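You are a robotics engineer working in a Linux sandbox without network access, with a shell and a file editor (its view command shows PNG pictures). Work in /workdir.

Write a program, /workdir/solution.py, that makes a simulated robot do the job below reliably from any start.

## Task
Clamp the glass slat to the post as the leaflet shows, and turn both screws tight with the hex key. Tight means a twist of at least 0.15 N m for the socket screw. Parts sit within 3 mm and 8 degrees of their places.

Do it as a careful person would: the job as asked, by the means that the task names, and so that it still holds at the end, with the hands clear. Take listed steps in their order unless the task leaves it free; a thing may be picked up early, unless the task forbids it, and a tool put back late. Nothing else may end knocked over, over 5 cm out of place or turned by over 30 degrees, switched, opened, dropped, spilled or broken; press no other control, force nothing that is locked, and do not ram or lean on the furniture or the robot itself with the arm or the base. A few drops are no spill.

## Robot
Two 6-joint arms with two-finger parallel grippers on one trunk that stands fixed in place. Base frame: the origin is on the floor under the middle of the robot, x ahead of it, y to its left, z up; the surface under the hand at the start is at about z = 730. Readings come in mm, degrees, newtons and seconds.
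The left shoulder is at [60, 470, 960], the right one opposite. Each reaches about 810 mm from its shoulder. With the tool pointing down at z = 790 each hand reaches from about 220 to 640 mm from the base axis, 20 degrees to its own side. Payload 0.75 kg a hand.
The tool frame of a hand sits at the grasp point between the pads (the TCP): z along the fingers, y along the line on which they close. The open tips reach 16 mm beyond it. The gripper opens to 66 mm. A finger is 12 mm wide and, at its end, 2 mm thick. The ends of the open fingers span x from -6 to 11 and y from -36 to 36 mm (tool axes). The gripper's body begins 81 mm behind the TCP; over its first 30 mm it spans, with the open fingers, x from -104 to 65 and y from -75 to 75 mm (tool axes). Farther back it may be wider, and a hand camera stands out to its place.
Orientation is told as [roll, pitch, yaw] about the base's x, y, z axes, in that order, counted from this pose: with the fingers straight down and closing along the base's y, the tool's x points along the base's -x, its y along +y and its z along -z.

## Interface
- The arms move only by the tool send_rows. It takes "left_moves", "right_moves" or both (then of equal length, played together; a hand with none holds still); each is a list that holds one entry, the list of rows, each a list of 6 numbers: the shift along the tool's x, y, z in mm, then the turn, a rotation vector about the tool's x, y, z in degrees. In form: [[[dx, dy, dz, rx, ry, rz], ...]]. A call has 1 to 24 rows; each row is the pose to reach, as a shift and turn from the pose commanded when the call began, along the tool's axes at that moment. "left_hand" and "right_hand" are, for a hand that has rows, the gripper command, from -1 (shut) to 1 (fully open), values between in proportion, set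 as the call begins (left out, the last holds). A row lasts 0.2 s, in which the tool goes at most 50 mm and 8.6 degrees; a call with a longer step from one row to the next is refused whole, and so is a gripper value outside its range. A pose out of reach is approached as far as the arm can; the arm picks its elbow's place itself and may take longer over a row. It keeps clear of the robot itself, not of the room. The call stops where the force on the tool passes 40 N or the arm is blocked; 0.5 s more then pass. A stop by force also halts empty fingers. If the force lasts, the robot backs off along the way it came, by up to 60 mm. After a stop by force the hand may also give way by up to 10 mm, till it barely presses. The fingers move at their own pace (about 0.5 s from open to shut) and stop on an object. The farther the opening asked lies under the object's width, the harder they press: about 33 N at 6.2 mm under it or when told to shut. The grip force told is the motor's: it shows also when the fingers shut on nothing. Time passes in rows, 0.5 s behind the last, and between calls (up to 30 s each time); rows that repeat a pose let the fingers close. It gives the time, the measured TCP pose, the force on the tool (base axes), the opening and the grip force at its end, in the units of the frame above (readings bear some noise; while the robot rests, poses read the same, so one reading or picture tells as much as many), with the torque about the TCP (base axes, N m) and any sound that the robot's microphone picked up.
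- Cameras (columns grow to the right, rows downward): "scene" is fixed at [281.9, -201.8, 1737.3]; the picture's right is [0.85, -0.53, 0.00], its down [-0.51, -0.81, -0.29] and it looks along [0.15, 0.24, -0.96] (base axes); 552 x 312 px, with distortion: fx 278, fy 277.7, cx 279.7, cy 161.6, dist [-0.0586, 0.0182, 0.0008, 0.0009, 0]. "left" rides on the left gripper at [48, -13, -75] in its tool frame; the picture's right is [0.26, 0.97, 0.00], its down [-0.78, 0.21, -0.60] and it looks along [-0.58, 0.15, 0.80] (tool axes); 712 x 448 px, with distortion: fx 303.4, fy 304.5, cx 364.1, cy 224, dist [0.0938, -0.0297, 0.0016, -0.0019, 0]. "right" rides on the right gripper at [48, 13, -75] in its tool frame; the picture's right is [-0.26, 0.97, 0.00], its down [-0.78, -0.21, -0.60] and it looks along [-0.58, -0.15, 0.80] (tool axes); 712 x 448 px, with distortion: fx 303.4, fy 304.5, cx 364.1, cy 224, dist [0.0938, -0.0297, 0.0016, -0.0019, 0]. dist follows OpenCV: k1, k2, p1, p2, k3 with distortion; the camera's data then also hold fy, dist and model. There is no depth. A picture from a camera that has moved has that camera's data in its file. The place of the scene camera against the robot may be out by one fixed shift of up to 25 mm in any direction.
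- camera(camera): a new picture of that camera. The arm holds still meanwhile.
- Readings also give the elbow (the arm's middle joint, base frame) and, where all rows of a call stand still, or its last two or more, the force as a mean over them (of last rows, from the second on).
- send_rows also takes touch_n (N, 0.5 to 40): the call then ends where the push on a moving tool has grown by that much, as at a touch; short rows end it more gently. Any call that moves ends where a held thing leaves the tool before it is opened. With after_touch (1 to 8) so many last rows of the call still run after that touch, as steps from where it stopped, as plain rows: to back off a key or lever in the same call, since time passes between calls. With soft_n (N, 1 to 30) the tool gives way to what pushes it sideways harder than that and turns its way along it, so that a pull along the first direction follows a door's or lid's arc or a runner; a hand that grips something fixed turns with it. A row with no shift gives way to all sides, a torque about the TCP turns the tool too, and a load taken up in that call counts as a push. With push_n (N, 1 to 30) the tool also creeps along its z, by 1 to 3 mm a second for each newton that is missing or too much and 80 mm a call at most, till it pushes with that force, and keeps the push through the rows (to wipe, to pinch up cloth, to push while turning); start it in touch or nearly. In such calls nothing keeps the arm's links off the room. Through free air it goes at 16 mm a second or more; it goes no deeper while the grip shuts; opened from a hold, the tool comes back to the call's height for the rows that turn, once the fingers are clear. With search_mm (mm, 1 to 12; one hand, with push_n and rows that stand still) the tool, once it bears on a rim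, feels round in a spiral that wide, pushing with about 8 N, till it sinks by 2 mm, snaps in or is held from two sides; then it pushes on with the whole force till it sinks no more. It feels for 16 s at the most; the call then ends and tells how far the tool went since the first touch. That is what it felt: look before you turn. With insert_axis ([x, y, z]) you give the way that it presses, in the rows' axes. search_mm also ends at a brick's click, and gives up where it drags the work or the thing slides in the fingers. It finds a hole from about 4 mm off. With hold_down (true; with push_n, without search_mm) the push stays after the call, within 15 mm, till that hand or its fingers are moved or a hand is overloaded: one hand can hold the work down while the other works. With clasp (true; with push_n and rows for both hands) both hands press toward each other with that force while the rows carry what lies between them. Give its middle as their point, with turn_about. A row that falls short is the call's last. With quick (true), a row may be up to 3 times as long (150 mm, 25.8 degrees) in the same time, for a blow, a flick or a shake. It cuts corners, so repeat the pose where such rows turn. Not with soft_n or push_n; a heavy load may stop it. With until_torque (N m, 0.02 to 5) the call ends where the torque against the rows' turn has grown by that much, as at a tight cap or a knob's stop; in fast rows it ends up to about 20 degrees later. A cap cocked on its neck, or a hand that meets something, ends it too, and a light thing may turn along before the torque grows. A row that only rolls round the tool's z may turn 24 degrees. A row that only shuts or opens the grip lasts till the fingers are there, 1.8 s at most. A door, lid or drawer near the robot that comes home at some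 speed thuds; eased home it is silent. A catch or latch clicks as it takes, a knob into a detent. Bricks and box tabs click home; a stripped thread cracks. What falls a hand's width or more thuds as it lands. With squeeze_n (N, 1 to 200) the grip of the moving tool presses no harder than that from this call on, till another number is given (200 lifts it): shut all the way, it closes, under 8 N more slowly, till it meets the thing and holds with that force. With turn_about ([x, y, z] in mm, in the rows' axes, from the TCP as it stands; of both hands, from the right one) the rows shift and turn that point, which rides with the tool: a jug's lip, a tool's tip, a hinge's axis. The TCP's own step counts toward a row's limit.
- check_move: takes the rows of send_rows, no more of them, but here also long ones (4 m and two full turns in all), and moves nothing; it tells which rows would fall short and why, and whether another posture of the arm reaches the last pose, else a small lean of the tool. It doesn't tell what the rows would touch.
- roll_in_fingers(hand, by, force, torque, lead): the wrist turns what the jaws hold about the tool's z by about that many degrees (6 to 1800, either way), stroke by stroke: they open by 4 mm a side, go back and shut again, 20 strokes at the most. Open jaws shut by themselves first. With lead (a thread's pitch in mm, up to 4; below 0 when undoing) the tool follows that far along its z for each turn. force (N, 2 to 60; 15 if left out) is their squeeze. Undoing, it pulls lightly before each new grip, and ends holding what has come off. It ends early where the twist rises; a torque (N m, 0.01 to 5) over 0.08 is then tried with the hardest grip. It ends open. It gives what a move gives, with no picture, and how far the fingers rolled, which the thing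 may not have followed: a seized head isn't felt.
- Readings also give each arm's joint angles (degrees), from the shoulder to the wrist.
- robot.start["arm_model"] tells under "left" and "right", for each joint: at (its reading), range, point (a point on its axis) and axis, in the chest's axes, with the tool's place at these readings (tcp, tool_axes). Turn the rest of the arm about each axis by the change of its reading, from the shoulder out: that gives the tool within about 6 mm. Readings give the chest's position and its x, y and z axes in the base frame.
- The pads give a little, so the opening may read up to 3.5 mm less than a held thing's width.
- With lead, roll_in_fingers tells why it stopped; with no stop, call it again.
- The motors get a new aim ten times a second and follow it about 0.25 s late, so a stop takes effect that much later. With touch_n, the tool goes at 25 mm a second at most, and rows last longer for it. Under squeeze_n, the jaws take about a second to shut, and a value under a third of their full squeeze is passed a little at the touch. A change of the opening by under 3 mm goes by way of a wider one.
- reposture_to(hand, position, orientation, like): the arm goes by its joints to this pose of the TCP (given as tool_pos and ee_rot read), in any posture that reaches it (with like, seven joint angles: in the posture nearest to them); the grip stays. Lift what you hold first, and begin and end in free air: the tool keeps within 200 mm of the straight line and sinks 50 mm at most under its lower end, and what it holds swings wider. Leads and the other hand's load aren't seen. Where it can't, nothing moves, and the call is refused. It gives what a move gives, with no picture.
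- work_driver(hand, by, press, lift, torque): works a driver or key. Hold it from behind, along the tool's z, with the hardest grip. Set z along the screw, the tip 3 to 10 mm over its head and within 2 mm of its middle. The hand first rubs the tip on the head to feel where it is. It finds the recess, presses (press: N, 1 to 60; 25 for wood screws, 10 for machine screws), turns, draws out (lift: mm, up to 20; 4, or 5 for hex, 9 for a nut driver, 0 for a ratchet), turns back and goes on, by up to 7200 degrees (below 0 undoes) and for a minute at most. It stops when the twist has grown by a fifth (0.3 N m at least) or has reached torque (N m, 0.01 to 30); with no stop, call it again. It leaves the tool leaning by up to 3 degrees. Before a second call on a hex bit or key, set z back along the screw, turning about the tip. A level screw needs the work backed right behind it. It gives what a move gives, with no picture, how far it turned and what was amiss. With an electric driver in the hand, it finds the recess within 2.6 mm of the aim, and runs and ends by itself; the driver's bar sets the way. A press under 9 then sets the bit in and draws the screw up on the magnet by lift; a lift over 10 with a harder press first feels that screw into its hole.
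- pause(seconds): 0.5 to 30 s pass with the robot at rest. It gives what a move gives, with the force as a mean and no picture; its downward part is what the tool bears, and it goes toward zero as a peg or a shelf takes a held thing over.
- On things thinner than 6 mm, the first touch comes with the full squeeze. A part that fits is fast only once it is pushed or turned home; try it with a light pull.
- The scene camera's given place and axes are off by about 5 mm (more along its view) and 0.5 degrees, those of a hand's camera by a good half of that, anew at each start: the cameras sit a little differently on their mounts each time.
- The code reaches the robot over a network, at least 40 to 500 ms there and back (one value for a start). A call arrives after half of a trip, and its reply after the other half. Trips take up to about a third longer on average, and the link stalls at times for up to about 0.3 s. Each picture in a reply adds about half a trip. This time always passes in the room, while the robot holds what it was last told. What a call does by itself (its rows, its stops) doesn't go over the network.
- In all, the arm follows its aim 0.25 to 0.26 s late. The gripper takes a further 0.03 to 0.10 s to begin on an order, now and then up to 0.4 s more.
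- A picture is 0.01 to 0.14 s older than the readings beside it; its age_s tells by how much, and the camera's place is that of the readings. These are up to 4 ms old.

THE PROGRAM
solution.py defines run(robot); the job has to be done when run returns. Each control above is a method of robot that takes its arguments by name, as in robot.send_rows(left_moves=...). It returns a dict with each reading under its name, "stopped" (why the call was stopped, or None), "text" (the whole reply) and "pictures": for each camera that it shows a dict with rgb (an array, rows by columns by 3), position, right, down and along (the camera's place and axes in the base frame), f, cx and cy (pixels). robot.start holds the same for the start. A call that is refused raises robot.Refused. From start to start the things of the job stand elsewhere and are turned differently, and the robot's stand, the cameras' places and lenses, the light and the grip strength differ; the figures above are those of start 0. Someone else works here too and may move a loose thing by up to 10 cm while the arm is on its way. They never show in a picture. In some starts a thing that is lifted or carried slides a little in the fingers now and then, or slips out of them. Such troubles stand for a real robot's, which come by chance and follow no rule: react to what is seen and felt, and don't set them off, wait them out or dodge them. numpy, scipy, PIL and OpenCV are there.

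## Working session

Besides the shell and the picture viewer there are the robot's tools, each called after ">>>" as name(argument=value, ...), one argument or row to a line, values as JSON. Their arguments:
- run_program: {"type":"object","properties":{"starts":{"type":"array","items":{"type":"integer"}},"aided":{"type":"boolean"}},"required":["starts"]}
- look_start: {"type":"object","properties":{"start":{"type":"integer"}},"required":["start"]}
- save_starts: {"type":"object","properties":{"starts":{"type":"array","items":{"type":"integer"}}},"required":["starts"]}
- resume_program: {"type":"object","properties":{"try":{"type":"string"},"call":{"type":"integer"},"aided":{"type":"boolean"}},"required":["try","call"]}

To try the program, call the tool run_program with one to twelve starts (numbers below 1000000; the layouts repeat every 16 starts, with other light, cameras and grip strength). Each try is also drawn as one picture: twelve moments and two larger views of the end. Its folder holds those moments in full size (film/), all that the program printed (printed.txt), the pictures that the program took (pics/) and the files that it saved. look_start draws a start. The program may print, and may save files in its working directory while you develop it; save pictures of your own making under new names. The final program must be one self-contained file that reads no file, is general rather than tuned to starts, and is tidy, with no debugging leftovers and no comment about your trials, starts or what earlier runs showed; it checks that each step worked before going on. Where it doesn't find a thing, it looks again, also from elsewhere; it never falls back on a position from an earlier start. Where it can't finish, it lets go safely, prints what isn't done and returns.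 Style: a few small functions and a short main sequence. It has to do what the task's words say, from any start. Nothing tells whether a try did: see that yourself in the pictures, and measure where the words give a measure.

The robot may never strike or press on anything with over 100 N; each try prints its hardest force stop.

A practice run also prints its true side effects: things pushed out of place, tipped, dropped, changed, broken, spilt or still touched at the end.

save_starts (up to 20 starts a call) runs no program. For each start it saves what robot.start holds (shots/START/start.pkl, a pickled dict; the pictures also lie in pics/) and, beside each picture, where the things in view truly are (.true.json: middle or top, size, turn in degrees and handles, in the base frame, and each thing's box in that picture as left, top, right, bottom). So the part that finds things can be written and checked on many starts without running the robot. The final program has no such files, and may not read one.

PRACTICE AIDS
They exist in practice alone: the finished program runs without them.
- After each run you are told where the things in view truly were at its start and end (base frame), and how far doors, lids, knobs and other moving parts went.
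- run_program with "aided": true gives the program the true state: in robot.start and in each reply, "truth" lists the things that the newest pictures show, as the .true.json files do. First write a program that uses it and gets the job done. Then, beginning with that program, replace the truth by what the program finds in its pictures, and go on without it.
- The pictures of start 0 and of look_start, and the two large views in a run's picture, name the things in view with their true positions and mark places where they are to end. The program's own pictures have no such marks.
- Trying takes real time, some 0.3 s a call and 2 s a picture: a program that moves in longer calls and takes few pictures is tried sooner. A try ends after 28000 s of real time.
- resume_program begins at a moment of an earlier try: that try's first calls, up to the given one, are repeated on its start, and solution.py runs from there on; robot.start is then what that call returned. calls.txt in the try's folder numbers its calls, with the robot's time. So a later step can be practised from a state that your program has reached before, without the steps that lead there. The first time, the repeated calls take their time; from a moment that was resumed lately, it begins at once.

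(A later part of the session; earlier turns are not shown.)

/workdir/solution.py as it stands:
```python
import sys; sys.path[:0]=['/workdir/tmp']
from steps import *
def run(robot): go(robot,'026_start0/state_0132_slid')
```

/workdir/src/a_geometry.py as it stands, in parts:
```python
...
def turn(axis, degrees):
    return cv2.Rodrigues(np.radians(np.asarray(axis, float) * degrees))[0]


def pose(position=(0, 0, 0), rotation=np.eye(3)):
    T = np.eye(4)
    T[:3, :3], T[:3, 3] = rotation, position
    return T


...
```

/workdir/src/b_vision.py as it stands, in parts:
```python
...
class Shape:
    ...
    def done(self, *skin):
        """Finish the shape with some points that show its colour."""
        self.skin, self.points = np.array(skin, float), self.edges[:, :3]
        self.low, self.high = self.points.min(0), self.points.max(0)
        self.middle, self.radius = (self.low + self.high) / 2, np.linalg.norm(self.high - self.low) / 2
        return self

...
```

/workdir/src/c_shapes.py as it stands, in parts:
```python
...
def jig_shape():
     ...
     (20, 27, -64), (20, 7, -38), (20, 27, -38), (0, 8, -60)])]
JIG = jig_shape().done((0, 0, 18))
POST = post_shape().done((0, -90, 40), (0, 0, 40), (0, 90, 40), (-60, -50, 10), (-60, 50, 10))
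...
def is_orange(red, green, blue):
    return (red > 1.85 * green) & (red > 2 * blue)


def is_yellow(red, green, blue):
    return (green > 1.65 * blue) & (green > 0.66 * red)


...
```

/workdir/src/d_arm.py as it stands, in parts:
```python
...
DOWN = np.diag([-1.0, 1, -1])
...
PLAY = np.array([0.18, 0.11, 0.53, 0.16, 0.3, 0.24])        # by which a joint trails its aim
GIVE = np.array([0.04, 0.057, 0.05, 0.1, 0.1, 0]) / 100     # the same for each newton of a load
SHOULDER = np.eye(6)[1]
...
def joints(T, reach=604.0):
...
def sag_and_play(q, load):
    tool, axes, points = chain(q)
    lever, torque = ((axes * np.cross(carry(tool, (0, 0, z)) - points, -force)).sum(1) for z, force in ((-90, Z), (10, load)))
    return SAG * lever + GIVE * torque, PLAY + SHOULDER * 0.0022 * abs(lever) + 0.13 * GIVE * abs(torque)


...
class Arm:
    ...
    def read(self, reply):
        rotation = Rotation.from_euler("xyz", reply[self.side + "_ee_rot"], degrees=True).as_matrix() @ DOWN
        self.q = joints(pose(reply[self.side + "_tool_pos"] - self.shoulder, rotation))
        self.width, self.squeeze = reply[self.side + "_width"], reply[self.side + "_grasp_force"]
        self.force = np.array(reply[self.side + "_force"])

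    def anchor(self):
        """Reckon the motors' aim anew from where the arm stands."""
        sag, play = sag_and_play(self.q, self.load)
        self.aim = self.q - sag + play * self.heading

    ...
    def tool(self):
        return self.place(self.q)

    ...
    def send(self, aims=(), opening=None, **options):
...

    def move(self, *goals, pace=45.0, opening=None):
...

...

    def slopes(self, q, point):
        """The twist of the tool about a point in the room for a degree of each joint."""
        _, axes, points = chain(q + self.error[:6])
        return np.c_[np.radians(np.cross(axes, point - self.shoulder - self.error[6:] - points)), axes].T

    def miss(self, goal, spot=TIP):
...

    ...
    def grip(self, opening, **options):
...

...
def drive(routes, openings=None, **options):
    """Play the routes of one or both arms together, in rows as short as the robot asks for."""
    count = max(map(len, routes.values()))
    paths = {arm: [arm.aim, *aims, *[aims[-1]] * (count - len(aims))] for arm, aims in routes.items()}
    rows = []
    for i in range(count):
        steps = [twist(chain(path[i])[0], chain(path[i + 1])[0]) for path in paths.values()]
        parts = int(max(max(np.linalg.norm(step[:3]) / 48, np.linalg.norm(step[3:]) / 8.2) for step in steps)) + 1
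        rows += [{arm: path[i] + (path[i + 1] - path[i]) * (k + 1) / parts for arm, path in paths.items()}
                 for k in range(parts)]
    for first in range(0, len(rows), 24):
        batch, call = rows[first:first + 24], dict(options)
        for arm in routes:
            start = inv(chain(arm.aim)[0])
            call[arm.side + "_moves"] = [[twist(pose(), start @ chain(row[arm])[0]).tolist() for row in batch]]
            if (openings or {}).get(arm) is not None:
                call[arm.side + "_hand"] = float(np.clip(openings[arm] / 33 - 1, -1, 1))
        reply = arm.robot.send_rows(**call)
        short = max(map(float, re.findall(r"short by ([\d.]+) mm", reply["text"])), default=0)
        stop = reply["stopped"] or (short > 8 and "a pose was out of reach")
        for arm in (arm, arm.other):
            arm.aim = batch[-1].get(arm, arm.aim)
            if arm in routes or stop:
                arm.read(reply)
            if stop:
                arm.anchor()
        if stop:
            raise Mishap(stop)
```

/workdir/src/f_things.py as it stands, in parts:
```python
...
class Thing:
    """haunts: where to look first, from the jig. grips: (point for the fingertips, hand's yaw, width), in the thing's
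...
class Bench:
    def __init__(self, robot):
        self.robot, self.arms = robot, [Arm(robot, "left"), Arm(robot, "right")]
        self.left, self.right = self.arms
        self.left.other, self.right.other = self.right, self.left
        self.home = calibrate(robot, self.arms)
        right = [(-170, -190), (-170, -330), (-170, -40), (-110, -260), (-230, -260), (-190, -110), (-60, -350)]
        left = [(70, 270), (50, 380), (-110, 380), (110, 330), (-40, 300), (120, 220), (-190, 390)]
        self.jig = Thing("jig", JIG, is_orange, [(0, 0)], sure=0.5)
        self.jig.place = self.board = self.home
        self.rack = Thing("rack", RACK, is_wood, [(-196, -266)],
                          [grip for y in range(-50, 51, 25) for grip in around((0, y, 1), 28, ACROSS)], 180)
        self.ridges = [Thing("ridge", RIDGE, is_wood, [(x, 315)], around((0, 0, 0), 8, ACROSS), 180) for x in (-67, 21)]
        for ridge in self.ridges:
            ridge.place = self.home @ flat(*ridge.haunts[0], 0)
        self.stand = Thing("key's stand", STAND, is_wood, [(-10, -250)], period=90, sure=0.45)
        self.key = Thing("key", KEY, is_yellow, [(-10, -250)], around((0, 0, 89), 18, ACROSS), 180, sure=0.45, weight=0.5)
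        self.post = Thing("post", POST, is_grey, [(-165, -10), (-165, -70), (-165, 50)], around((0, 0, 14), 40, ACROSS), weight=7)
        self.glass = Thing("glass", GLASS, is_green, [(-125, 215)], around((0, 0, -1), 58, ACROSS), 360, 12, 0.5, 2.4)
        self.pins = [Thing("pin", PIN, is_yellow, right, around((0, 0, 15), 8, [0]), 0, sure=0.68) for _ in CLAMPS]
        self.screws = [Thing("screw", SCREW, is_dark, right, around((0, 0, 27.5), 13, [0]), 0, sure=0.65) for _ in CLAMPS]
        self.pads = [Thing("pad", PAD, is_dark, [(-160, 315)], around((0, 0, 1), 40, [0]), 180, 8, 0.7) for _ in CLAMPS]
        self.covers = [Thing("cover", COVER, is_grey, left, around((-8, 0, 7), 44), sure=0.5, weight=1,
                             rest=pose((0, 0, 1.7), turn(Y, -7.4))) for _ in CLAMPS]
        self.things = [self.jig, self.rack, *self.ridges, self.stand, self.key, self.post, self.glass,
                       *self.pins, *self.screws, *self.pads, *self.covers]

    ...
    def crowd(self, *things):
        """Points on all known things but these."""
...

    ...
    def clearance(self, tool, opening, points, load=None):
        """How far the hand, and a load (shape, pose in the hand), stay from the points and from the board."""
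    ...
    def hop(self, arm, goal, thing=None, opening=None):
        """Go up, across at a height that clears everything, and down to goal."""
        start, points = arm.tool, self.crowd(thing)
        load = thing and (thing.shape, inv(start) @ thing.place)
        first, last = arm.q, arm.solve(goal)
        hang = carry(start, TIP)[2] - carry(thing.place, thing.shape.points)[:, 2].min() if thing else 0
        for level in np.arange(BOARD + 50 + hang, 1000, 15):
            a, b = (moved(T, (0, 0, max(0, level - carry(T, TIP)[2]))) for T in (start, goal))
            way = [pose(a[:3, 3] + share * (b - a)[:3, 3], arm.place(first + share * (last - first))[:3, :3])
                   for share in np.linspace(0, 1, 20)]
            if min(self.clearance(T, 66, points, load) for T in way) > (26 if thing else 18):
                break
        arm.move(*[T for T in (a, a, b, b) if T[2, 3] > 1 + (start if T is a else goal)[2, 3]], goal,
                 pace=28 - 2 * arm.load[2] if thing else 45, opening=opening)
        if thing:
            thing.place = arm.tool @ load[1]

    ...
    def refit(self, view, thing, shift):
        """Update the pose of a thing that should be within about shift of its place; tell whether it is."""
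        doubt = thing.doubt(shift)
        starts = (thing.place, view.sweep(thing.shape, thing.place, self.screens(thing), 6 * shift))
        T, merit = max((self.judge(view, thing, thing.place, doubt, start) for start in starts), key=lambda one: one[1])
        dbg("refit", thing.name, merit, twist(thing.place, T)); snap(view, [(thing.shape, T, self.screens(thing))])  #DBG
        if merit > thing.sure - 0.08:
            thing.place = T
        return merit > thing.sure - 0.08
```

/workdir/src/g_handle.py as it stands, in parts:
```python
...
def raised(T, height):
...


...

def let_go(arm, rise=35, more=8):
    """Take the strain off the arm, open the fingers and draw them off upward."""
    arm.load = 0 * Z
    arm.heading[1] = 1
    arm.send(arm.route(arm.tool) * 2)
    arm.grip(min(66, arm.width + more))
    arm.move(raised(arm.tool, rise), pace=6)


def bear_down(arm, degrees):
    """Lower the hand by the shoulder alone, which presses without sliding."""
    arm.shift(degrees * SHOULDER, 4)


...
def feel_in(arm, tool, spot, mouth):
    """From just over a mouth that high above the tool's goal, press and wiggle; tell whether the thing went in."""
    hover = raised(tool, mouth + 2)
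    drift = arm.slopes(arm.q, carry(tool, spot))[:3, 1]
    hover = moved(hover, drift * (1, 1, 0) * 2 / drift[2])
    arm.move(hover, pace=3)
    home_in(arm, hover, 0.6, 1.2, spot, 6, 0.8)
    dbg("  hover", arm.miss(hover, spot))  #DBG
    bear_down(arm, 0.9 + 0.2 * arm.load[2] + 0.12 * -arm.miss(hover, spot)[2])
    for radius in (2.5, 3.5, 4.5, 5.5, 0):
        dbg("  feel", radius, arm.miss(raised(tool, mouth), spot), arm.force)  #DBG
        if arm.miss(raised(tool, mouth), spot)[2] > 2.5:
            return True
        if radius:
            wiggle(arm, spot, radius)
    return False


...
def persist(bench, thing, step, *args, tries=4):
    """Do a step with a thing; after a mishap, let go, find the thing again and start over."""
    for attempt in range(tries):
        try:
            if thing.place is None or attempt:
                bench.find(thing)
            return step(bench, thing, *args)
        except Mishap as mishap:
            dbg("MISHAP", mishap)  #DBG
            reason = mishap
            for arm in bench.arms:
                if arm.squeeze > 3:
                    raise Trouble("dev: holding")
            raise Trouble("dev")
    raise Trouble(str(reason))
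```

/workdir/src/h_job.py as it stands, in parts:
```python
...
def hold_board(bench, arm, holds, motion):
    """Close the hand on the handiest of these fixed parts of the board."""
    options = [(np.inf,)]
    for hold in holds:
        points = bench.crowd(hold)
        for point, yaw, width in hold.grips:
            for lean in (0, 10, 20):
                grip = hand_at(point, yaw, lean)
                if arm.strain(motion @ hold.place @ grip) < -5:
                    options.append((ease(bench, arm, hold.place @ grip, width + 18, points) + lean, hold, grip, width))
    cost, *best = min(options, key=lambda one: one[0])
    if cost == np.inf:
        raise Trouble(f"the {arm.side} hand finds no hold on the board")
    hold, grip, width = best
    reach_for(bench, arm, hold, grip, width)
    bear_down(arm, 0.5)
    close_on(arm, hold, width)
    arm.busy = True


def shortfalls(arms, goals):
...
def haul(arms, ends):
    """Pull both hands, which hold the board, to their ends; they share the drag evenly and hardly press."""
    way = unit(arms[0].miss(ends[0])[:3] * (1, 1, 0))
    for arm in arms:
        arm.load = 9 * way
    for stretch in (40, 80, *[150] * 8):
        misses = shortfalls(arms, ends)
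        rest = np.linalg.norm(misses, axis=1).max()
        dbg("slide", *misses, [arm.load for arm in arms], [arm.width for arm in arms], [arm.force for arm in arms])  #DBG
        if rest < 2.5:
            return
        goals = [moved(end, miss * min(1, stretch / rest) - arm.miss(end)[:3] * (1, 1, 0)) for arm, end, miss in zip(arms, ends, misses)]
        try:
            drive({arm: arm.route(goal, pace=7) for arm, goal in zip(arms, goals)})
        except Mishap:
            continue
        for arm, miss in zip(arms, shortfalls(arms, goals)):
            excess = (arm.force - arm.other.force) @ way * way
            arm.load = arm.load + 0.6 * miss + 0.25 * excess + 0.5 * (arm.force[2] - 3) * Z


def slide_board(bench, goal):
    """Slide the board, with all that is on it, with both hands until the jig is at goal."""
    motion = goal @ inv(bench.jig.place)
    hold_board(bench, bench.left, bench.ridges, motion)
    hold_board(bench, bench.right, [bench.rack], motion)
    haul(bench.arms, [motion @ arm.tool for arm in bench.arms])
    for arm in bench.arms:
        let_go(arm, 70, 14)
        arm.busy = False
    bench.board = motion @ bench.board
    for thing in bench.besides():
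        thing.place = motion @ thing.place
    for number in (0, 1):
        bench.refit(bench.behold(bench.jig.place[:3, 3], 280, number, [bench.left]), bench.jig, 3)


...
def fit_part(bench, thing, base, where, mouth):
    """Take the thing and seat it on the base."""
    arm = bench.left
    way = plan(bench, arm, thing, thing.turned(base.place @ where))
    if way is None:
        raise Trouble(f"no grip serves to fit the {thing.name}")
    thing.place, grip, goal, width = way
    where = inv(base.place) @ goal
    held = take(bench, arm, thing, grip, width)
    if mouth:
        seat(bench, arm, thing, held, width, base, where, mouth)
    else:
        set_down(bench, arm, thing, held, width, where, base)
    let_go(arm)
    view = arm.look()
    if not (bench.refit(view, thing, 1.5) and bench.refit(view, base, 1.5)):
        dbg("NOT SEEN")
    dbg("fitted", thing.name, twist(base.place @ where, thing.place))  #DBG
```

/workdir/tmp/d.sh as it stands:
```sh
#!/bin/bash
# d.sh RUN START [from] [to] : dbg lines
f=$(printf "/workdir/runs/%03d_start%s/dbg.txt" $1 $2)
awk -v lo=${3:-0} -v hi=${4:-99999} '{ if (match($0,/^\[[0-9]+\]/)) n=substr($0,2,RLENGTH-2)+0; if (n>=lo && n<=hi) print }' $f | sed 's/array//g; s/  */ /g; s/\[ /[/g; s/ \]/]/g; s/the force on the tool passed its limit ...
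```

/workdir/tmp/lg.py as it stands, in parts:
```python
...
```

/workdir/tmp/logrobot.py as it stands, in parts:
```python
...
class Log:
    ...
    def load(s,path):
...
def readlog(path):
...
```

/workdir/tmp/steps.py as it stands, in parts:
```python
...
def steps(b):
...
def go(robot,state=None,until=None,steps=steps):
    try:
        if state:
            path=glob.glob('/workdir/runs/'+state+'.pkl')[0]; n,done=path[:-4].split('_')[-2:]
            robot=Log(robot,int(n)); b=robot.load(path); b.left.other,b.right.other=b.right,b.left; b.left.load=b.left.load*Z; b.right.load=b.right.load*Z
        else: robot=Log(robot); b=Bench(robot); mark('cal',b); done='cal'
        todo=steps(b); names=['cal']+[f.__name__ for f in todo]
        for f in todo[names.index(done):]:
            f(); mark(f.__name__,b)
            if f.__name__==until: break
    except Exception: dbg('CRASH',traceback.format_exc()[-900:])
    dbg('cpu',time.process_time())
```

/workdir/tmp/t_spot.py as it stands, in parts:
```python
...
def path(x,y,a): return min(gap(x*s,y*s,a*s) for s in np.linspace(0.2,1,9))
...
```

```bash
cd /workdir; python - <<'E'
p='src/d_arm.py'; s=open(p).read()
s=s.replace('''    def slopes(self, q, point):''','''    def relax(self):
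        """Take the strain off the motors while the hand rests on something."""
        self.load, self.heading = 0 * Z, np.zeros(6)
        for _ in range(2):
            self.send([self.aim + sag_and_play(self.q, 0 * Z)[0] - sag_and_play(self.q, self.force)[0]] * 2)
        self.anchor()

    def slopes(self, q, point):''')
s=s.replace('''            if stop:
                arm.anchor()
''','''            if stop:
                arm.aim, arm.heading = arm.q, np.clip(np.divide(*sag_and_play(arm.q, arm.load)), -1, 1)
                arm.anchor()
''').replace("arm.aim, arm.heading = arm.q, np.clip(np.divide","arm.heading = np.clip(np.divide")
open(p,'w').write(s)
p='src/f_things.py'; s=open(p).read()
a=s.index("        arm.move(*[T for T in (a, a, b, b)"); b=s.index("        if thing:\n            thing.place = arm.tool @ load[1]")
s=s[:a]+'''        pace = 28 - 2 * arm.load[2] if thing else 45
        if a[2, 3] > start[2, 3] + 3:
            arm.move(a, pace=pace / 2)
        arm.move(b, b, goal, pace=pace, opening=opening)
'''+s[b:]
open(p,'w').write(s)
p='src/g_handle.py'; s=open(p).read()
a=s.index("def let_go"); b=s.index("def bear_down")
s=s[:a]+'''def let_go(bench, arm, thing, rise=45):
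    """Take the strain off the arm, open the fingers as far as there is room and draw them off upward."""
    arm.relax()
    points = bench.crowd(thing)
    openings = [min(66, arm.width + more) for more in (26, 18, 12)]
    arm.grip(next((opening for opening in openings if bench.clearance(arm.tool, opening, points) > 1.5), min(66, arm.width + 8)))
    dbg("  open", arm.width, arm.force, arm.tool[:3, 3])  #DBG
    goal = raised(arm.tool, rise)
    arm.move(goal, pace=5)
    dbg("  off", arm.miss(goal))  #DBG
    arm.busy = False


'''+s[b:]
open(p,'w').write(s)
p='src/h_job.py'; s=open(p).read()
s=s.replace("    let_go(arm)\n","    let_go(bench, arm, thing)\n")
s=s.replace('''    hold_board(bench, bench.left, bench.ridges, motion)
    hold_board(bench, bench.right, [bench.rack], motion)
''','''    holds = hold_board(bench, bench.left, bench.ridges, motion), hold_board(bench, bench.right, [bench.rack], motion)
''').replace('''    for arm in bench.arms:
        let_go(arm, 70, 14)
        arm.busy = False
''','').replace('''        thing.place = motion @ thing.place
''','''        thing.place = motion @ thing.place
    for arm, hold in zip(bench.arms, holds):
        let_go(bench, arm, hold, 70)
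''').replace("    arm.busy = True\n","    arm.busy = True\n    return hold\n")
open(p,'w').write(s)
p='src/c_shapes.py'; s=open(p).read()
s=s.replace("JIG = jig_shape().done((0, 0, 18))","JIG = jig_shape().done(*[(x, y, 18) for x in (-72, -20) for y in (-125, -30, 30, 125)])")
open(p,'w').write(s)
E
```

```text
(no output)
```

>>> resume_program(
  try="026_start0",
  call=132,
  aided=true,
)

```text
start 0: the program ran to its end; ended at 292 s after 32 calls; force stops 0; side effects: none; picture: runs/029_start0/film.png
truly, at the start (base frame, mm): clamp post middle [352.0, 10.0, 762.0], turned -90.0 degrees; glass slat middle [408.0, 225.0, 758.0], turned 0.0 degrees; safety pin middle [373.0, -194.0, 754.0], turned 137.0 degrees; rubber pad middle [338.0, 325.0, 753.0], turned -90.0 degrees; clamp cover middle [495.0, 374.0, 751.0], turned 139.0 degrees; safety pin middle [298.0, -214.0, 754.0], turned 16.0 degrees; rubber pad middle [408.0, 325.0, 753.0], turned -90.0 degrees; clamp cover middle [405.0, 393.0, 751.0], turned -45.0 degrees; socket screw middle [412.0, -358.0, 759.0], turned 58.0 degrees; socket screw middle [420.0, -183.0, 759.0], turned -8.0 degrees; hex key middle [523.0, -240.0, 796.0], turned -90.0 degrees; cream job board middle [463.0, 10.0, 758.0], turned -90.0 degrees; clamping jig middle [533.0, 10.0, 759.0], turned -90.0 degrees
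truly, at the end (base frame, mm): clamp post middle [520.0, 338.0, 780.0], turned -90.0 degrees; glass slat middle [384.0, 552.0, 758.0], turned 0.0 degrees; safety pin middle [349.0, 134.0, 754.0], turned 137.0 degrees; rubber pad middle [314.0, 653.0, 753.0], turned -90.0 degrees; clamp cover middle [472.0, 701.0, 751.0], turned 139.0 degrees; rubber pad middle [384.0, 653.0, 753.0], turned -90.0 degrees; clamp cover middle [382.0, 720.0, 751.0], turned -45.0 degrees; socket screw middle [396.0, 145.0, 759.0], turned -8.0 degrees; hex key middle [499.0, 87.0, 796.0], turned -90.0 degrees; cream job board middle [439.0, 338.0, 758.0], turned -90.0 degrees; clamping jig middle [505.0, 338.0, 759.0], turned -90.0 degrees; cloth middle [552.0, -561.0, 741.0]
```

```bash
cd /workdir; tmp/d.sh 29 0
```

```text
[134] refit post 0.69 [1.5 -5. 0.6 -0.3 0.1 -0.1]
[136] refit post 0.73 [-0.2 -0.04 0.06 -0.03 -0.06 -0.07]
[138] reach post [-0.82 -0.08 -0.75 -0.01 0.06 0.6]
[140] width 39.8 40
[141] lift [-8.1 4.29 -6.53 0.71 1.13 -0.32]
[144] hold post 0.79 39.8 [0.05 0.36 -0.12 -0.22 -0.05 0.09]
[144] refit jig 0.0 [0.24 0. -0.18 -0.02 -0.02 -0.14]
[151] hover [1.3 -0.54 0.29 -0.11 -0.25 -0.09]
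[152] feel 2.5 [0.94 -0.37 4.07 -0.21 -0.24 -0.57] [0.2 1.4 9.3]
[154] home [0.11 1.5 -0.39 0.65 0.41 -0.05] [-0.1 -1.1 3.3]
[157] ! send_rows None | left hand out of reach, approached as far as the arm can: row 1 (row 1: the arm can't take that pose from this posture; short by 0.0 mm and 5.0 degrees)
[157] open 66.0 [3.3 -0.4 0.4] [546.89 340.87 787.87]
[158] off [15.63 -4.78 23.63 -0.2 0.31 -0.21]
[159] refit post 0.78 [-3.26 0.08 1.08 0.44 0.08 -0.12]
[159] refit jig 0.0 [-2.27 -0.98 1.72 -0.14 0.07 -0.29]
[159] NOT SEEN
[159] fitted post [-3.37 -1.42 1.47 -0.21 -0.33 -0.06]
[159] MARK post
[162] refit pin 0.63 [2.83 -5.11 -0.01 -0. -0.05 0.02]
[164] refit pin 0.59 [0.06 0.03 -0.16 -0.05 -0.03 0.28]
[164] MISHAP the pin is not where it was
[164] CRASH workdir/src/h_job.py", line 88, in fit_part
 held = take(bench, arm, thing, grip, width)
 File "/workdir/src/g_handle.py", line 65, in take
 reach_for(bench, arm, thing, grip, width)
 ~~~~~~~~~^^^^^^^^^^^^^^^^^^^^^^^^^^^^^^^^
 File "/workdir/src/g_handle.py", line 47, in reach_for
 raise Mishap(f"the {thing.name} is not where it was")
d_arm.Mishap: the pin is not where it was

During handling of the above exception, another exception occurred:

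Traceback (most recent call last):
 File "/workdir/tmp/steps.py", line 27, in go
 f(); mark(f.__name__,b)
 ~^^
 File "/workdir/tmp/steps.py", line 10, in pins
 for pin,y in zip(b.pins,CLAMPS): persist(b,pin,fit_part,b.post,flat(-62,y,0),10)
 ~~~~~~~^^^^^^^^^^^^^^^^^^^^^^^^^^^^^^^^^^^^^^^^
 File "/workdir/src/g_handle.py", line 193, in persist
 raise Trouble("dev")
d_arm.Trouble: dev

[164] cpu 2.98
```

```bash
cd /workdir; python tmp/lg.py 29 0 151 164 left post jig; python tmp/vs.py 29 0 159,162,164 2
```

```text
151 3 [  2.1 -12.1  14.7   2.4   0.4  -0. ] | [552.4 336.7 801.2] [  1.   -1.6 -91.1] F [ 6.  -1.1 -3.3] w 39.8 32.7 
152 4 [ 2.8 -9.6 26.4  2.9  0.7 -0.1] | [552.  336.7 795.4] [  1.   -1.5 -90.6] F [0.2 1.4 9.3] w 39.8 32.1 
153 4 [-1.5  4.9 -6.4 -2.2 -0.9 -0.1] | [552.6 334.4 791.8] [  1.5  -2.1 -91. ] F [ 4.7 -0.5 -0.3] w 39.8 32.5 
154 4 [ 0.6 -1.9  5.3  0.6  0.1 -0. ] | [552.6 335.4 789. ] [  1.7  -2.3 -91.1] F [-0.1 -1.1  3.3] w 39.8 32.6 
155 2 [ -4.3   5.5 -10.8  -1.4  -0.5   0.1] | [552.5 335.3 789.3] [  1.6  -2.3 -91.1] F [-3.7  0.7 -5.3] w 39.7 31.9 
156 2 [  4.4 -18.2  22.5   4.    0.9  -0. ] | [552.1 335.3 788.4] [  1.7  -2.3 -91.1] F [19.7 -4.7 10.8] w 39.7 32.2 
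157 3 [0. 0. 0. 0. 0. 0.] | [552.  335.4 788.7] [  1.8  -2.3 -91.1] F [ 3.3 -0.4  0.4] w 66.0 0.1 
158 10 [ -3.6   6.1 -58.9  -1.5  -0.4   0.1] | [536.3 340.1 810.1] [  2.1  -2.1 -90.9] F [ 6.8  0.7 -7.5] w 66.0 1.4 
159 cam ('clamp post', [521.0, 338.0, 780.0], -90.0, 0) ('clamping jig', [505.0, 338.0, 759.0], -90.0, 0)
160 2 [ -1.2   1.  -28.2  -0.   -0.    0.1] | [532.7 338.7 839.3] [  1.8  -2.2 -91.1] F [-0.2  0.2 -3.9] w 65.8 0.1 
161 15 [-205.5 -196.3   36.8    3.3    3.2  -74.6] | [342.6 132.9 823.5] [ -2.1  -0.8 -16.7] F [ 0.9 -0.5  2.5] w 25.8 0.0 
162 cam ('clamp post', [520.0, 338.0, 780.0], -90.0, 0) ('clamping jig', [505.0, 338.0, 759.0], -90.0, 0)
163 5 [-12.8  -5.3  29.    0.5  -1.1  -0.4] | [349.1 126.2 790.9] [ -2.1  -0.9 -16.3] F [-4.9  4.   2.4] w 25.8 0.1 
164 cam ('clamp post', [520.0, 338.0, 780.0], -90.0, 0) ('clamping jig', [505.0, 338.0, 759.0], -90.0, 0)
```

View /workdir/tmp/a.png

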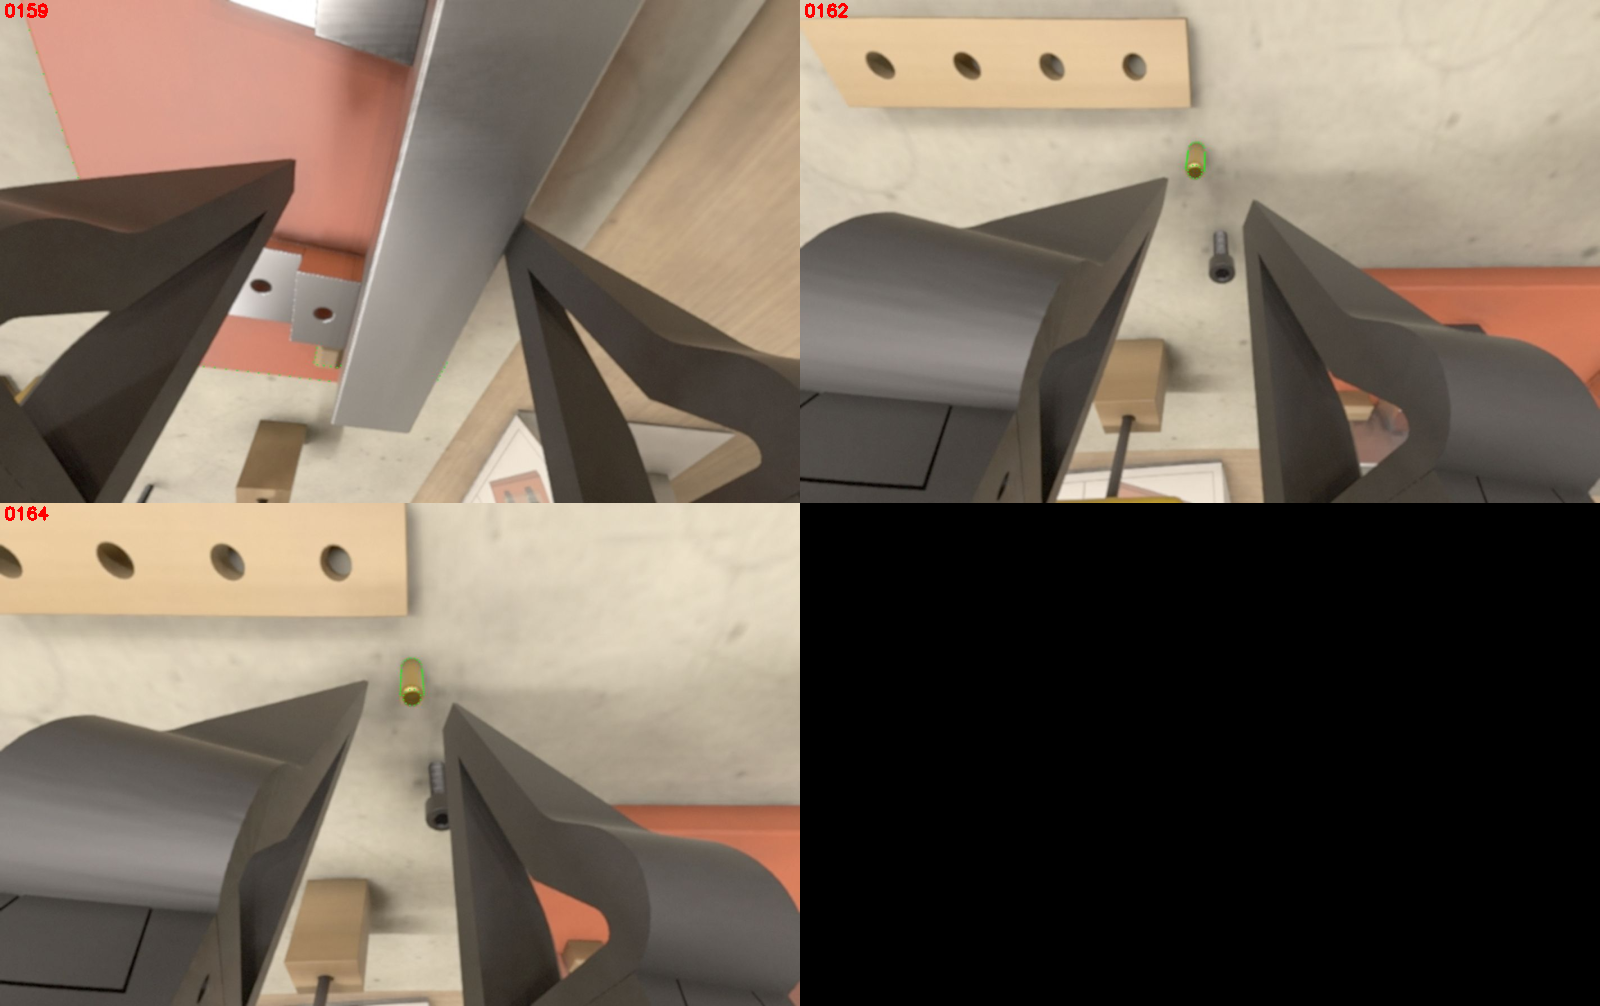

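```bash
cd /workdir; cat > tmp/lagfit.py <<'E'
import sys; sys.path[:0]=['/workdir/tmp','/workdir/src']
from d_arm import *
from logrobot import readlog
np.set_printoptions(suppress=True,precision=2,linewidth=220)
def meas(o,s): return pose(np.array(o[s+'_tool_pos'])-(60,470 if s=='left' else -470,960),Rotation.from_euler('xyz',o[s+'_ee_rot'],degrees=True).as_matrix()@DOWN)
def track(parts,s):
    """parts: [(dir,hi)] chained logs; yields n, cmd q, q, heading, reply"""
    C=None; head=np.zeros(6)
    for d,hi in parts:
        for n,name,k,o in readlog('/workdir/runs/'+d+'/log.pk'):
            if n>hi: break
            if name=='start':
                if C is None: C=meas(o,s); qc=joints(C)
                continue
            if name!='send_rows': continue
            if s+'_moves' in k:
                C0=C
                for r in k[s+'_moves'][0]:
                    C=C0@pose(r[:3],turn(r[3:],1)); q2=joints(C); head=np.clip(head+(q2-qc)/0.4,-1,1); qc=q2
            if o['stopped']: C=meas(o,s); qc=joints(C)
            if s+'_moves' in k: yield n,qc,joints(meas(o,s)),head.copy(),o
if __name__=='__main__':
  for last in ('026_start0','029_start0'):
    for n,qc,q,h,o in track([('021_start0',91),('026_start0',132 if last!='026_start0' else 999)]+([(last,999)] if last!='026_start0' else []),'left'):
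        if n>125:
            sag,play=sag_and_play(q,0*Z); s7,p7=sag_and_play(q,7*Z)
            print(n,'res',qc-q+sag-play*h,'load',(sag-s7+(p7-play)*h)[1:5],'h',h.round(0).astype(int),o['left_width'],o['left_force'][2])
E
python tmp/lagfit.py
```

```text
129 res [-0.33  0.58  0.91  0.61  0.08 -0.49] load [-1.85 -1.22 -0.   -0.22] h [-1 -1 -1  0  1 -1] 65.8 -4.4
131 res [-0.11  0.42  0.96  0.13 -0.2  -0.41] load [-1.51 -1.18  0.14 -0.12] h [-1  1 -1  1  1 -1] 65.8 -1.4
133 res [-0.42  0.94  0.12  0.48  0.08 -0.83] load [-1.45 -0.66 -0.03 -0.04] h [ 1 -1  1 -1 -1  1] 57.8 -2.2
135 res [ 0.06  0.83  0.13  0.57 -0.27 -0.5 ] load [-1.12 -0.6  -0.02 -0.03] h [-1  1  1 -1 -1  1] 57.8 2.7
137 res [-0.02  0.8   0.13  0.44 -0.16 -0.54] load [-1.13 -0.59 -0.02 -0.04] h [ 0  1  1 -1 -1  1] 57.8 2.3
138 res [-0.19  0.84  0.13  0.55 -0.18 -0.79] load [-1.13 -0.52 -0.02 -0.05] h [ 1  1  1 -1 -1  1] 57.8 2.6
139 res [-0.09  0.6   0.15  0.45  0.31 -0.77] load [-1.14 -0.52 -0.02 -0.05] h [ 0  1  1 -1 -1  1] 57.8 3.4
140 res [-0.01  0.53 -0.04  0.45  0.57 -0.49] load [-1.13 -0.51 -0.02 -0.05] h [ 0  1  1 -1 -1  1] 39.7 8.1
141 res [-0.01  0.53 -0.04  0.45  0.57 -0.49] load [-1.13 -0.51 -0.02 -0.05] h [ 0  1  1 -1 -1  1] 39.6 4.2
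142 res [-0.11  0.04  0.3   0.51  0.13 -0.5 ] load [-1.51 -0.79 -0.02 -0.08] h [-1 -1 -1  0  1  0] 39.6 -11.9
144 res [ 0.16 -0.16  0.39  0.2  -0.19  0.11] load [-1.52 -0.97 -0.03 -0.08] h [-1 -1 -1  0  1 -1] 39.6 -12.5
146 res [-0.01  0.43 -0.05  0.34  0.14 -0.23] load [-1.38 -1.03 -0.03 -0.08] h [ 1  1 -1  0  1  1] 39.6 -6.3
148 res [-0.2   0.36 -0.21  0.44  0.41 -0.41] load [-1.59 -1.1  -0.04 -0.09] h [ 1  1 -1  0  1  1] 39.6 -6.6
150 res [-0.25 -0.42  0.85  0.41 -0.45 -0.46] load [-1.81 -1.17 -0.05 -0.08] h [ 1  1 -1  0  1  1] 39.6 -4.3
129 res [-0.33  0.58  0.91  0.61  0.08 -0.49] load [-1.85 -1.22 -0.   -0.22] h [-1 -1 -1  0  1 -1] 65.8 -4.4
131 res [-0.11  0.42  0.96  0.13 -0.2  -0.41] load [-1.51 -1.18  0.14 -0.12] h [-1  1 -1  1  1 -1] 65.8 -1.4
133 res [-0.47  0.9   0.06  0.68  0.11 -1.02] load [-1.45 -0.66 -0.03 -0.04] h [ 1 -1  1 -1 -1  1] 57.9 -2.7
135 res [0.09 1.08 0.3  0.18 0.02 0.38] load [-1.13 -0.77 -0.02 -0.04] h [-1  1 -1 -1 -1 -1] 57.9 2.0
137 res [ 0.08  0.77  0.77  0.4  -0.32 -0.16] load [-1.14 -0.77 -0.02 -0.04] h [ 0  1 -1 -1 -1  1] 57.9 2.9
138 res [ 0.06  0.98 -0.04  0.19  0.08 -0.26] load [-1.14 -0.52 -0.02 -0.05] h [ 1  1  1 -1 -1  1] 57.9 3.0
139 res [ 0.02  0.81 -0.16  0.27  0.27 -0.28] load [-1.14 -0.52 -0.02 -0.04] h [ 1  1  1 -1 -1  1] 40.3 4.6
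140 res [ 0.02  0.81 -0.16  0.27  0.27 -0.28] load [-1.14 -0.52 -0.02 -0.04] h [ 1  1  1 -1 -1  1] 39.8 5.2
141 res [ 0.03  0.07  0.36  0.5  -0.25 -0.18] load [-1.52 -0.79 -0.03 -0.06] h [ 1 -1 -1 -1  1  0] 39.8 -12.4
142 res [-0.18 -0.    0.48  0.41 -0.41 -0.36] load [-1.52 -0.9  -0.03 -0.06] h [ 1 -1 -1  0  1 -1] 39.8 -11.9
143 res [-0.03 -0.05  0.41  0.56 -0.13 -0.28] load [-1.77 -0.83 -0.02 -0.06] h [ 1  1  1  1 -1  1] 39.8 -2.7
145 res [ 0.01  0.02  0.4   0.07  0.05 -0.2 ] load [-1.78 -1.07 -0.02 -0.06] h [ 1  1 -1  0 -1  1] 39.8 -4.9
146 res [-0.02 -0.16  0.48  0.19 -0.13 -0.24] load [-1.78 -0.87 -0.03 -0.04] h [ 1  1  1 -1  0  1] 39.8 -5.7
147 res [-0.06  1.22  0.64  0.4  -0.24 -0.39] load [-2.21 -0.81 -0.04 -0.03] h [ 1 -1  1 -1  1  1] 39.8 0.0
148 res [-0.05  0.96  0.42  0.52  0.01 -0.41] load [-2.3  -0.86 -0.03 -0.04] h [ 1 -1  1  0  0  0] 39.8 -3.6
149 res [-0.05  0.69  0.48  0.65  0.03 -0.35] load [-2.3  -1.01 -0.03 -0.04] h [ 1 -1 -1  0  0  0] 39.8 -8.1
150 res [-0.06  0.56  0.69  0.43 -0.08 -0.28] load [-2.26 -1.08 -0.03 -0.06] h [ 1 -1 -1  1  0  0] 39.8 -7.9
151 res [-0.08 -0.76  0.52  0.4  -0.24 -0.21] load [-1.77 -0.81 -0.03 -0.03] h [1 1 1 0 0 0] 39.8 -3.3
152 res [-0.02  1.68  0.39  0.28  0.51  0.39] load [-1.77 -0.81 -0.03 -0.04] h [1 1 1 0 0 0] 39.8 9.3
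153 res [ 0.1   1.61  0.83  0.56 -0.06 -0.16] load [-2.05 -0.81 -0.04 -0.06] h [ 1  0  1 -1 -1  1] 39.8 -0.3
154 res [-0.07  0.81  0.43  0.77  0.68 -0.55] load [-1.77 -0.81 -0.05 -0.06] h [ 1  1  1 -1 -1  1] 39.8 3.3
155 res [-0.19  2.29  0.7   0.57  0.48 -0.55] load [-2.3  -0.96 -0.05 -0.06] h [ 0 -1  0 -1 -1  1] 39.7 -5.3
156 res [-0.2   1.77  1.22  0.53  1.   -0.51] load [-1.77 -0.81 -0.05 -0.05] h [ 0  1  1 -1  1  1] 39.7 10.8
157 res [-0.2   1.88  1.07  0.5   1.14 -0.5 ] load [-1.77 -0.81 -0.05 -0.05] h [ 0  1  1 -1  1  1] 66.0 0.4
158 res [-0.17  4.03 -5.6   0.22  7.74 -0.15] load [-2.23 -1.05 -0.04 -0.06] h [ 0 -1 -1 -1  1  1] 66.0 -7.5
160 res [ 0.02  5.1  -7.12  0.34  7.91 -0.13] load [-2.21 -1.09 -0.04 -0.05] h [ 0 -1 -1 -1  1  0] 65.8 -3.9
161 res [ 1.71  2.2  -4.46 -3.16  7.23  3.31] load [-1.53 -0.76 -0.03 -0.05] h [-1  1  1 -1 -1 -1] 25.8 2.5
163 res [ 1.56  1.59 -3.24 -3.18  6.57  3.35] load [-1.56 -0.94 -0.03 -0.05] h [-1  1 -1 -1 -1 -1] 25.8 2.4
```

```bash
cd /workdir; python - <<'E'
p='src/d_arm.py'; s=open(p).read()
a=s.index("    def relax(self):"); b=s.index("    def slopes(self, q, point):")
s=s[:a]+'''    def slacken(self):
        """Note that the motors aim at the very pose in which the arm stands."""
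        self.heading = np.clip(np.divide(*sag_and_play(self.q, self.load)), -1, 1)
        self.aim = self.q

'''+s[b:]
s=s.replace('''                arm.heading = np.clip(np.divide(*sag_and_play(arm.q, arm.load)), -1, 1)
                arm.anchor()
''','''                arm.slacken()
                arm.anchor()
''')
s=s.replace("GIVE = np.array([0.04, 0.057, 0.05, 0.1, 0.1, 0]) / 100 ","GIVE = np.array([0.03, 0.03, 0.02, 0.05, 0.05, 0]) / 100")
s=s.replace("0.13 * GIVE * abs(torque)","0.25 * GIVE * abs(torque)")
open(p,'w').write(s)
p='src/g_handle.py'; s=open(p).read()
s=s.replace("    arm.relax()\n","    arm.load = 0 * Z\n    arm.send([arm.q] * 2)\n    arm.slacken()\n")
s=s.replace("0.9 + 0.2 * arm.load[2]","0.9 + 0.13 * arm.load[2]")
open(p,'w').write(s)
p='src/f_things.py'; s=open(p).read()
s=s.replace("weight=7)","weight=8)")
s=s.replace('''        if merit > thing.sure - 0.08:
            thing.place = T
        return merit > thing.sure - 0.08''','''        if merit > 0.75 * thing.sure:
            thing.place = T
        return merit > 0.75 * thing.sure''')
open(p,'w').write(s)
p='src/h_job.py'; s=open(p).read()
s=s.replace("arm.load = 9 * way","arm.load = 14 * way").replace("0.6 * miss + 0.25 * excess + 0.5 *","0.9 * miss + 0.35 * excess + 0.7 *")
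open(p,'w').write(s)
p='src/c_shapes.py'; s=open(p).read()
s=s.replace("return (red > 1.85 * green) & (red > 2 * blue)","return (red > 1.85 * green) & (red > 2 * blue)")
open(p,'w').write(s)
E
python - <<'E'
import sys; sys.path[:0]=['/workdir/tmp','/workdir/src']
from logrobot import readlog
for n,name,k,o in readlog('/workdir/runs/029_start0/log.pk'):
    if n==159:
        im=o['pictures']['left']['rgb']; print(im[60,120],im[150,200],im[300,240],im[200,300])
E
sed -n '/def slacken/,/def slopes/p' src/d_arm.py
```

```text
[205 118  98] [44 25 17] [180  87  64] [178  87  66]
    def slacken(self):
        """Note that the motors aim at the very pose in which the arm stands."""
        self.heading = np.clip(np.divide(*sag_and_play(self.q, self.load)), -1, 1)
        self.aim = self.q

    def slopes(self, q, point):
```

```bash
cd /workdir; python - <<'E'
p='src/c_shapes.py'; s=open(p).read()
s=s.replace('''def is_yellow''','''def is_reddish(red, green, blue):
    return red > 1.45 * green


def is_yellow''')
open(p,'w').write(s)
p='src/f_things.py'; s=open(p).read()
s=s.replace('Thing("jig", JIG, is_orange','Thing("jig", JIG, is_reddish')
open(p,'w').write(s)
p='tmp/steps.py'; s=open(p).read()
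s=s.replace("b.left.other,b.right.other=b.right,b.left; b.left.load=b.left.load*Z; b.right.load=b.right.load*Z","refresh(b)")
s=s.replace("def go(",'''def refresh(b):
    """give a pickled bench the current definitions of its things"""
    import f_things
    keep=f_things.calibrate,f_things.Arm
    arms=iter(b.arms); f_things.calibrate=lambda *a:b.home; f_things.Arm=lambda *a:next(arms)
    new=Bench(b.robot); f_things.calibrate,f_things.Arm=keep
    for old,t in zip(b.things,new.things): t.place=old.place
    new.board=b.board; new.home=b.home
    for k,v in b.__dict__.items(): new.__dict__.setdefault(k,v)
    b.__dict__=new.__dict__
    for a in b.arms: a.load=a.load*Z
def go(''')
s=s.replace("traceback.format_exc()[-900:]","' '.join(l.strip()[-40:] for l in traceback.format_exc().split('\\n') if 'File' in l)[-330:],traceback.format_exc().split('\\n')[-2]")
open(p,'w').write(s)
E
sed -i 's/cut -c1-${W:-200}/cut -c1-${W:-420}/' tmp/d.sh
```

```text
(no output)
```

>>> resume_program(
  try="026_start0",
  call=132,
  aided=true,
)

```text
start 0: the program ran to its end; ended at 302 s after 40 calls; force stops 0; side effects: none; picture: runs/030_start0/film.png
truly, at the start (base frame, mm): clamp post middle [352.0, 10.0, 762.0], turned -90.0 degrees; glass slat middle [408.0, 225.0, 758.0], turned 0.0 degrees; safety pin middle [373.0, -194.0, 754.0], turned 137.0 degrees; rubber pad middle [338.0, 325.0, 753.0], turned -90.0 degrees; clamp cover middle [495.0, 374.0, 751.0], turned 139.0 degrees; safety pin middle [298.0, -214.0, 754.0], turned 16.0 degrees; rubber pad middle [408.0, 325.0, 753.0], turned -90.0 degrees; clamp cover middle [405.0, 393.0, 751.0], turned -45.0 degrees; socket screw middle [412.0, -358.0, 759.0], turned 58.0 degrees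; socket screw middle [420.0, -183.0, 759.0], turned -8.0 degrees; hex key middle [523.0, -240.0, 796.0], turned -90.0 degrees; cream job board middle [463.0, 10.0, 758.0], turned -90.0 degrees; clamping jig middle [533.0, 10.0, 759.0], turned -90.0 degrees
truly, at the end (base frame, mm): clamp post middle [524.0, 337.0, 780.0], turned -90.0 degrees; glass slat middle [384.0, 552.0, 758.0], turned 0.0 degrees; safety pin middle [349.0, 134.0, 754.0], turned 137.0 degrees; rubber pad middle [314.0, 653.0, 753.0], turned -90.0 degrees; clamp cover middle [472.0, 701.0, 751.0], turned 139.0 degrees; rubber pad middle [384.0, 653.0, 753.0], turned -90.0 degrees; clamp cover middle [382.0, 720.0, 751.0], turned -45.0 degrees; socket screw middle [396.0, 145.0, 759.0], turned -8.0 degrees; hex key middle [499.0, 87.0, 796.0], turned -90.0 degrees; cream job board middle [439.0, 338.0, 758.0], turned -90.0 degrees; clamping jig middle [509.0, 337.0, 759.0], turned -90.0 degrees; cloth middle [552.0, -561.0, 741.0]
```

```bash
cd /workdir; tmp/d.sh 30 0
```

```text
[134] refit post 0.69 [1.5 -5. 0.6 -0.3 0.1 -0.1]
[136] refit post 0.71 [-0.21 -0.08 0. -0.06 -0.1 -0.02]
[138] reach post [-0.24 0.44 0.39 -0.15 0.35 0.05]
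[140] width 39.5 40
[141] lift [-3.01 0.89 -3.09 0.1 0.34 0.11]
[144] hold post 0.79 39.5 [0.02 0.25 1. -0.32 -0.59 -0.01]
[144] refit jig 0.6 [0.23 0. -0.18 -0.02 -0.02 -0.13]
[151] hover [1.46 -0.68 -0.26 -0.06 -0.22 0.02]
[152] feel 2.5 [0.56 -0.35 4.81 -0.07 -0.31 -0.46] [2.1 -1. 5.3]
[154] home [-0.49 0.36 -5.3 0.07 0.58 -0.14] [0.6 -1.6 12.7]
[156] home [-1.31 1.24 -5.32 0.06 0.38 -0.05] [-5.3 0.9 8.2]
[158] hold post 0.77 39.5 [0.67 -0.08 -0.01 0.17 2.23 0.02]
[158] refit jig 0.48 [0.63 -1.06 1.07 -0.26 -0.06 0.14]
[160] hover [0.3 0.36 -0.55 0.14 0.32 0.28]
[161] feel 2.5 [-0.12 1.54 7.08 0.25 -0.29 0.53] [-7.3 1.9 0.5]
[163] home [0.13 1.47 1.87 0.05 0.02 0.24] [7.9 -1. 9.8]
[165] open 65.8 [2.5 -1.2 0.3] [548.25 340.52 787.83]
[166] off [1.56 0.06 2.82 -0.18 -0.7 0.79]
[167] refit post 0.76 [-0.14 0.09 1.09 -0.14 0.24 0.04]
[167] refit jig 0.8 [-0.16 -0.62 -0.05 0.04 0.02 -0.04]
[167] fitted post [-0.11 -0.71 -0.71 -0.23 0.2 -0.16]
[167] MARK post
[170] refit pin 0.59 [2.72 -5.02 0.04 -0.02 -0.04 0.07]
[172] refit pin 0.51 [0.25 -0.08 -0.18 -0.01 -0.03 0.]
[172] MISHAP the pin is not where it was
[172] CRASH r/src/g_handle.py", line 188, in persist kdir/src/h_job.py", line 88, in fit_part rkdir/src/g_handle.py", line 65, in take /src/g_handle.py", line 47, in reach_for "/workdir/tmp/steps.py", line 38, in go /workdir/tmp/steps.py", line 10, in pins r/src/g_handle.py", line 195, in persist d_arm.Trouble: dev
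[172] cpu 3.01
```

```bash
cd /workdir; python - <<'E'
import cv2,numpy as np,sys
sys.path[:0]=['/workdir/tmp','/workdir/src']
from logrobot import readlog
ims=[]
for n,name,k,o in readlog('/workdir/runs/030_start0/log.pk'):
    if n in(170,172):
        im=o['pictures']['left']['rgb'][...,::-1]; v=cv2.imread(f'runs/030_start0/v{n:04d}.jpg')
        cx,cy=(352,143) if n==170 else (365,160)
        ims.append(np.hstack([cv2.resize(im[cy-40:cy+40,cx-40:cx+40],None,fx=5,fy=5,interpolation=cv2.INTER_CUBIC),cv2.resize(v[2*cy-80:2*cy+80,2*cx-80:2*cx+80],None,fx=2.5,fy=2.5)]))
cv2.imwrite('tmp/a.png',np.hstack(ims))
E
```

```text
(no output)
```

View /workdir/tmp/a.png

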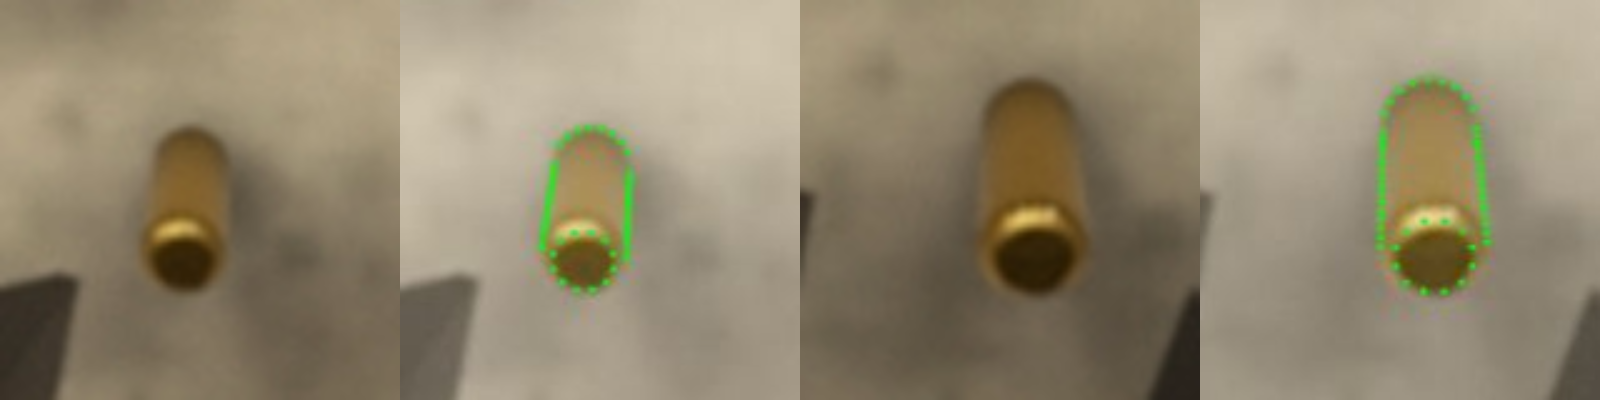

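```bash
cd /workdir; sed -i 's/merit > 0.75 \* thing.sure/merit > 0.37/' src/f_things.py; sed -i "s#026_start0/state_0132_slid#030_start0/state_0167_post#" solution.py
```

```text
(no output)
```

>>> resume_program(
  try="030_start0",
  call=167,
  aided=true,
)

```text
start 0: the program ran to its end; ended at 413 s after 85 calls; force stops 0; side effects: none; picture: runs/031_start0/film.png
truly, at the start (base frame, mm): clamp post middle [352.0, 10.0, 762.0], turned -90.0 degrees; glass slat middle [408.0, 225.0, 758.0], turned 0.0 degrees; safety pin middle [373.0, -194.0, 754.0], turned 137.0 degrees; rubber pad middle [338.0, 325.0, 753.0], turned -90.0 degrees; clamp cover middle [495.0, 374.0, 751.0], turned 139.0 degrees; safety pin middle [298.0, -214.0, 754.0], turned 16.0 degrees; rubber pad middle [408.0, 325.0, 753.0], turned -90.0 degrees; clamp cover middle [405.0, 393.0, 751.0], turned -45.0 degrees; socket screw middle [412.0, -358.0, 759.0], turned 58.0 degrees; socket screw middle [420.0, -183.0, 759.0], turned -8.0 degrees; hex key middle [523.0, -240.0, 796.0], turned -90.0 degrees; cream job board middle [463.0, 10.0, 758.0], turned -90.0 degrees; clamping jig middle [533.0, 10.0, 759.0], turned -90.0 degrees
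truly, at the end (base frame, mm): clamp post middle [525.0, 338.0, 780.0], turned -90.0 degrees; glass slat middle [384.0, 552.0, 758.0], turned 0.0 degrees; safety pin middle [492.0, 276.0, 775.0], turned 129.0 degrees; rubber pad middle [314.0, 653.0, 753.0], turned -90.0 degrees; clamp cover middle [472.0, 701.0, 751.0], turned 139.0 degrees; safety pin middle [485.0, 400.0, 782.0], turned 50.0 degrees; rubber pad middle [384.0, 653.0, 753.0], turned -90.0 degrees; clamp cover middle [382.0, 720.0, 751.0], turned -45.0 degrees; clamping jig middle [509.0, 337.0, 759.0], turned -90.0 degrees; cream job board middle [439.0, 338.0, 758.0], turned -90.0 degrees; hex key middle [499.0, 87.0, 796.0], turned -90.0 degrees; cloth middle [552.0, -561.0, 741.0]
```

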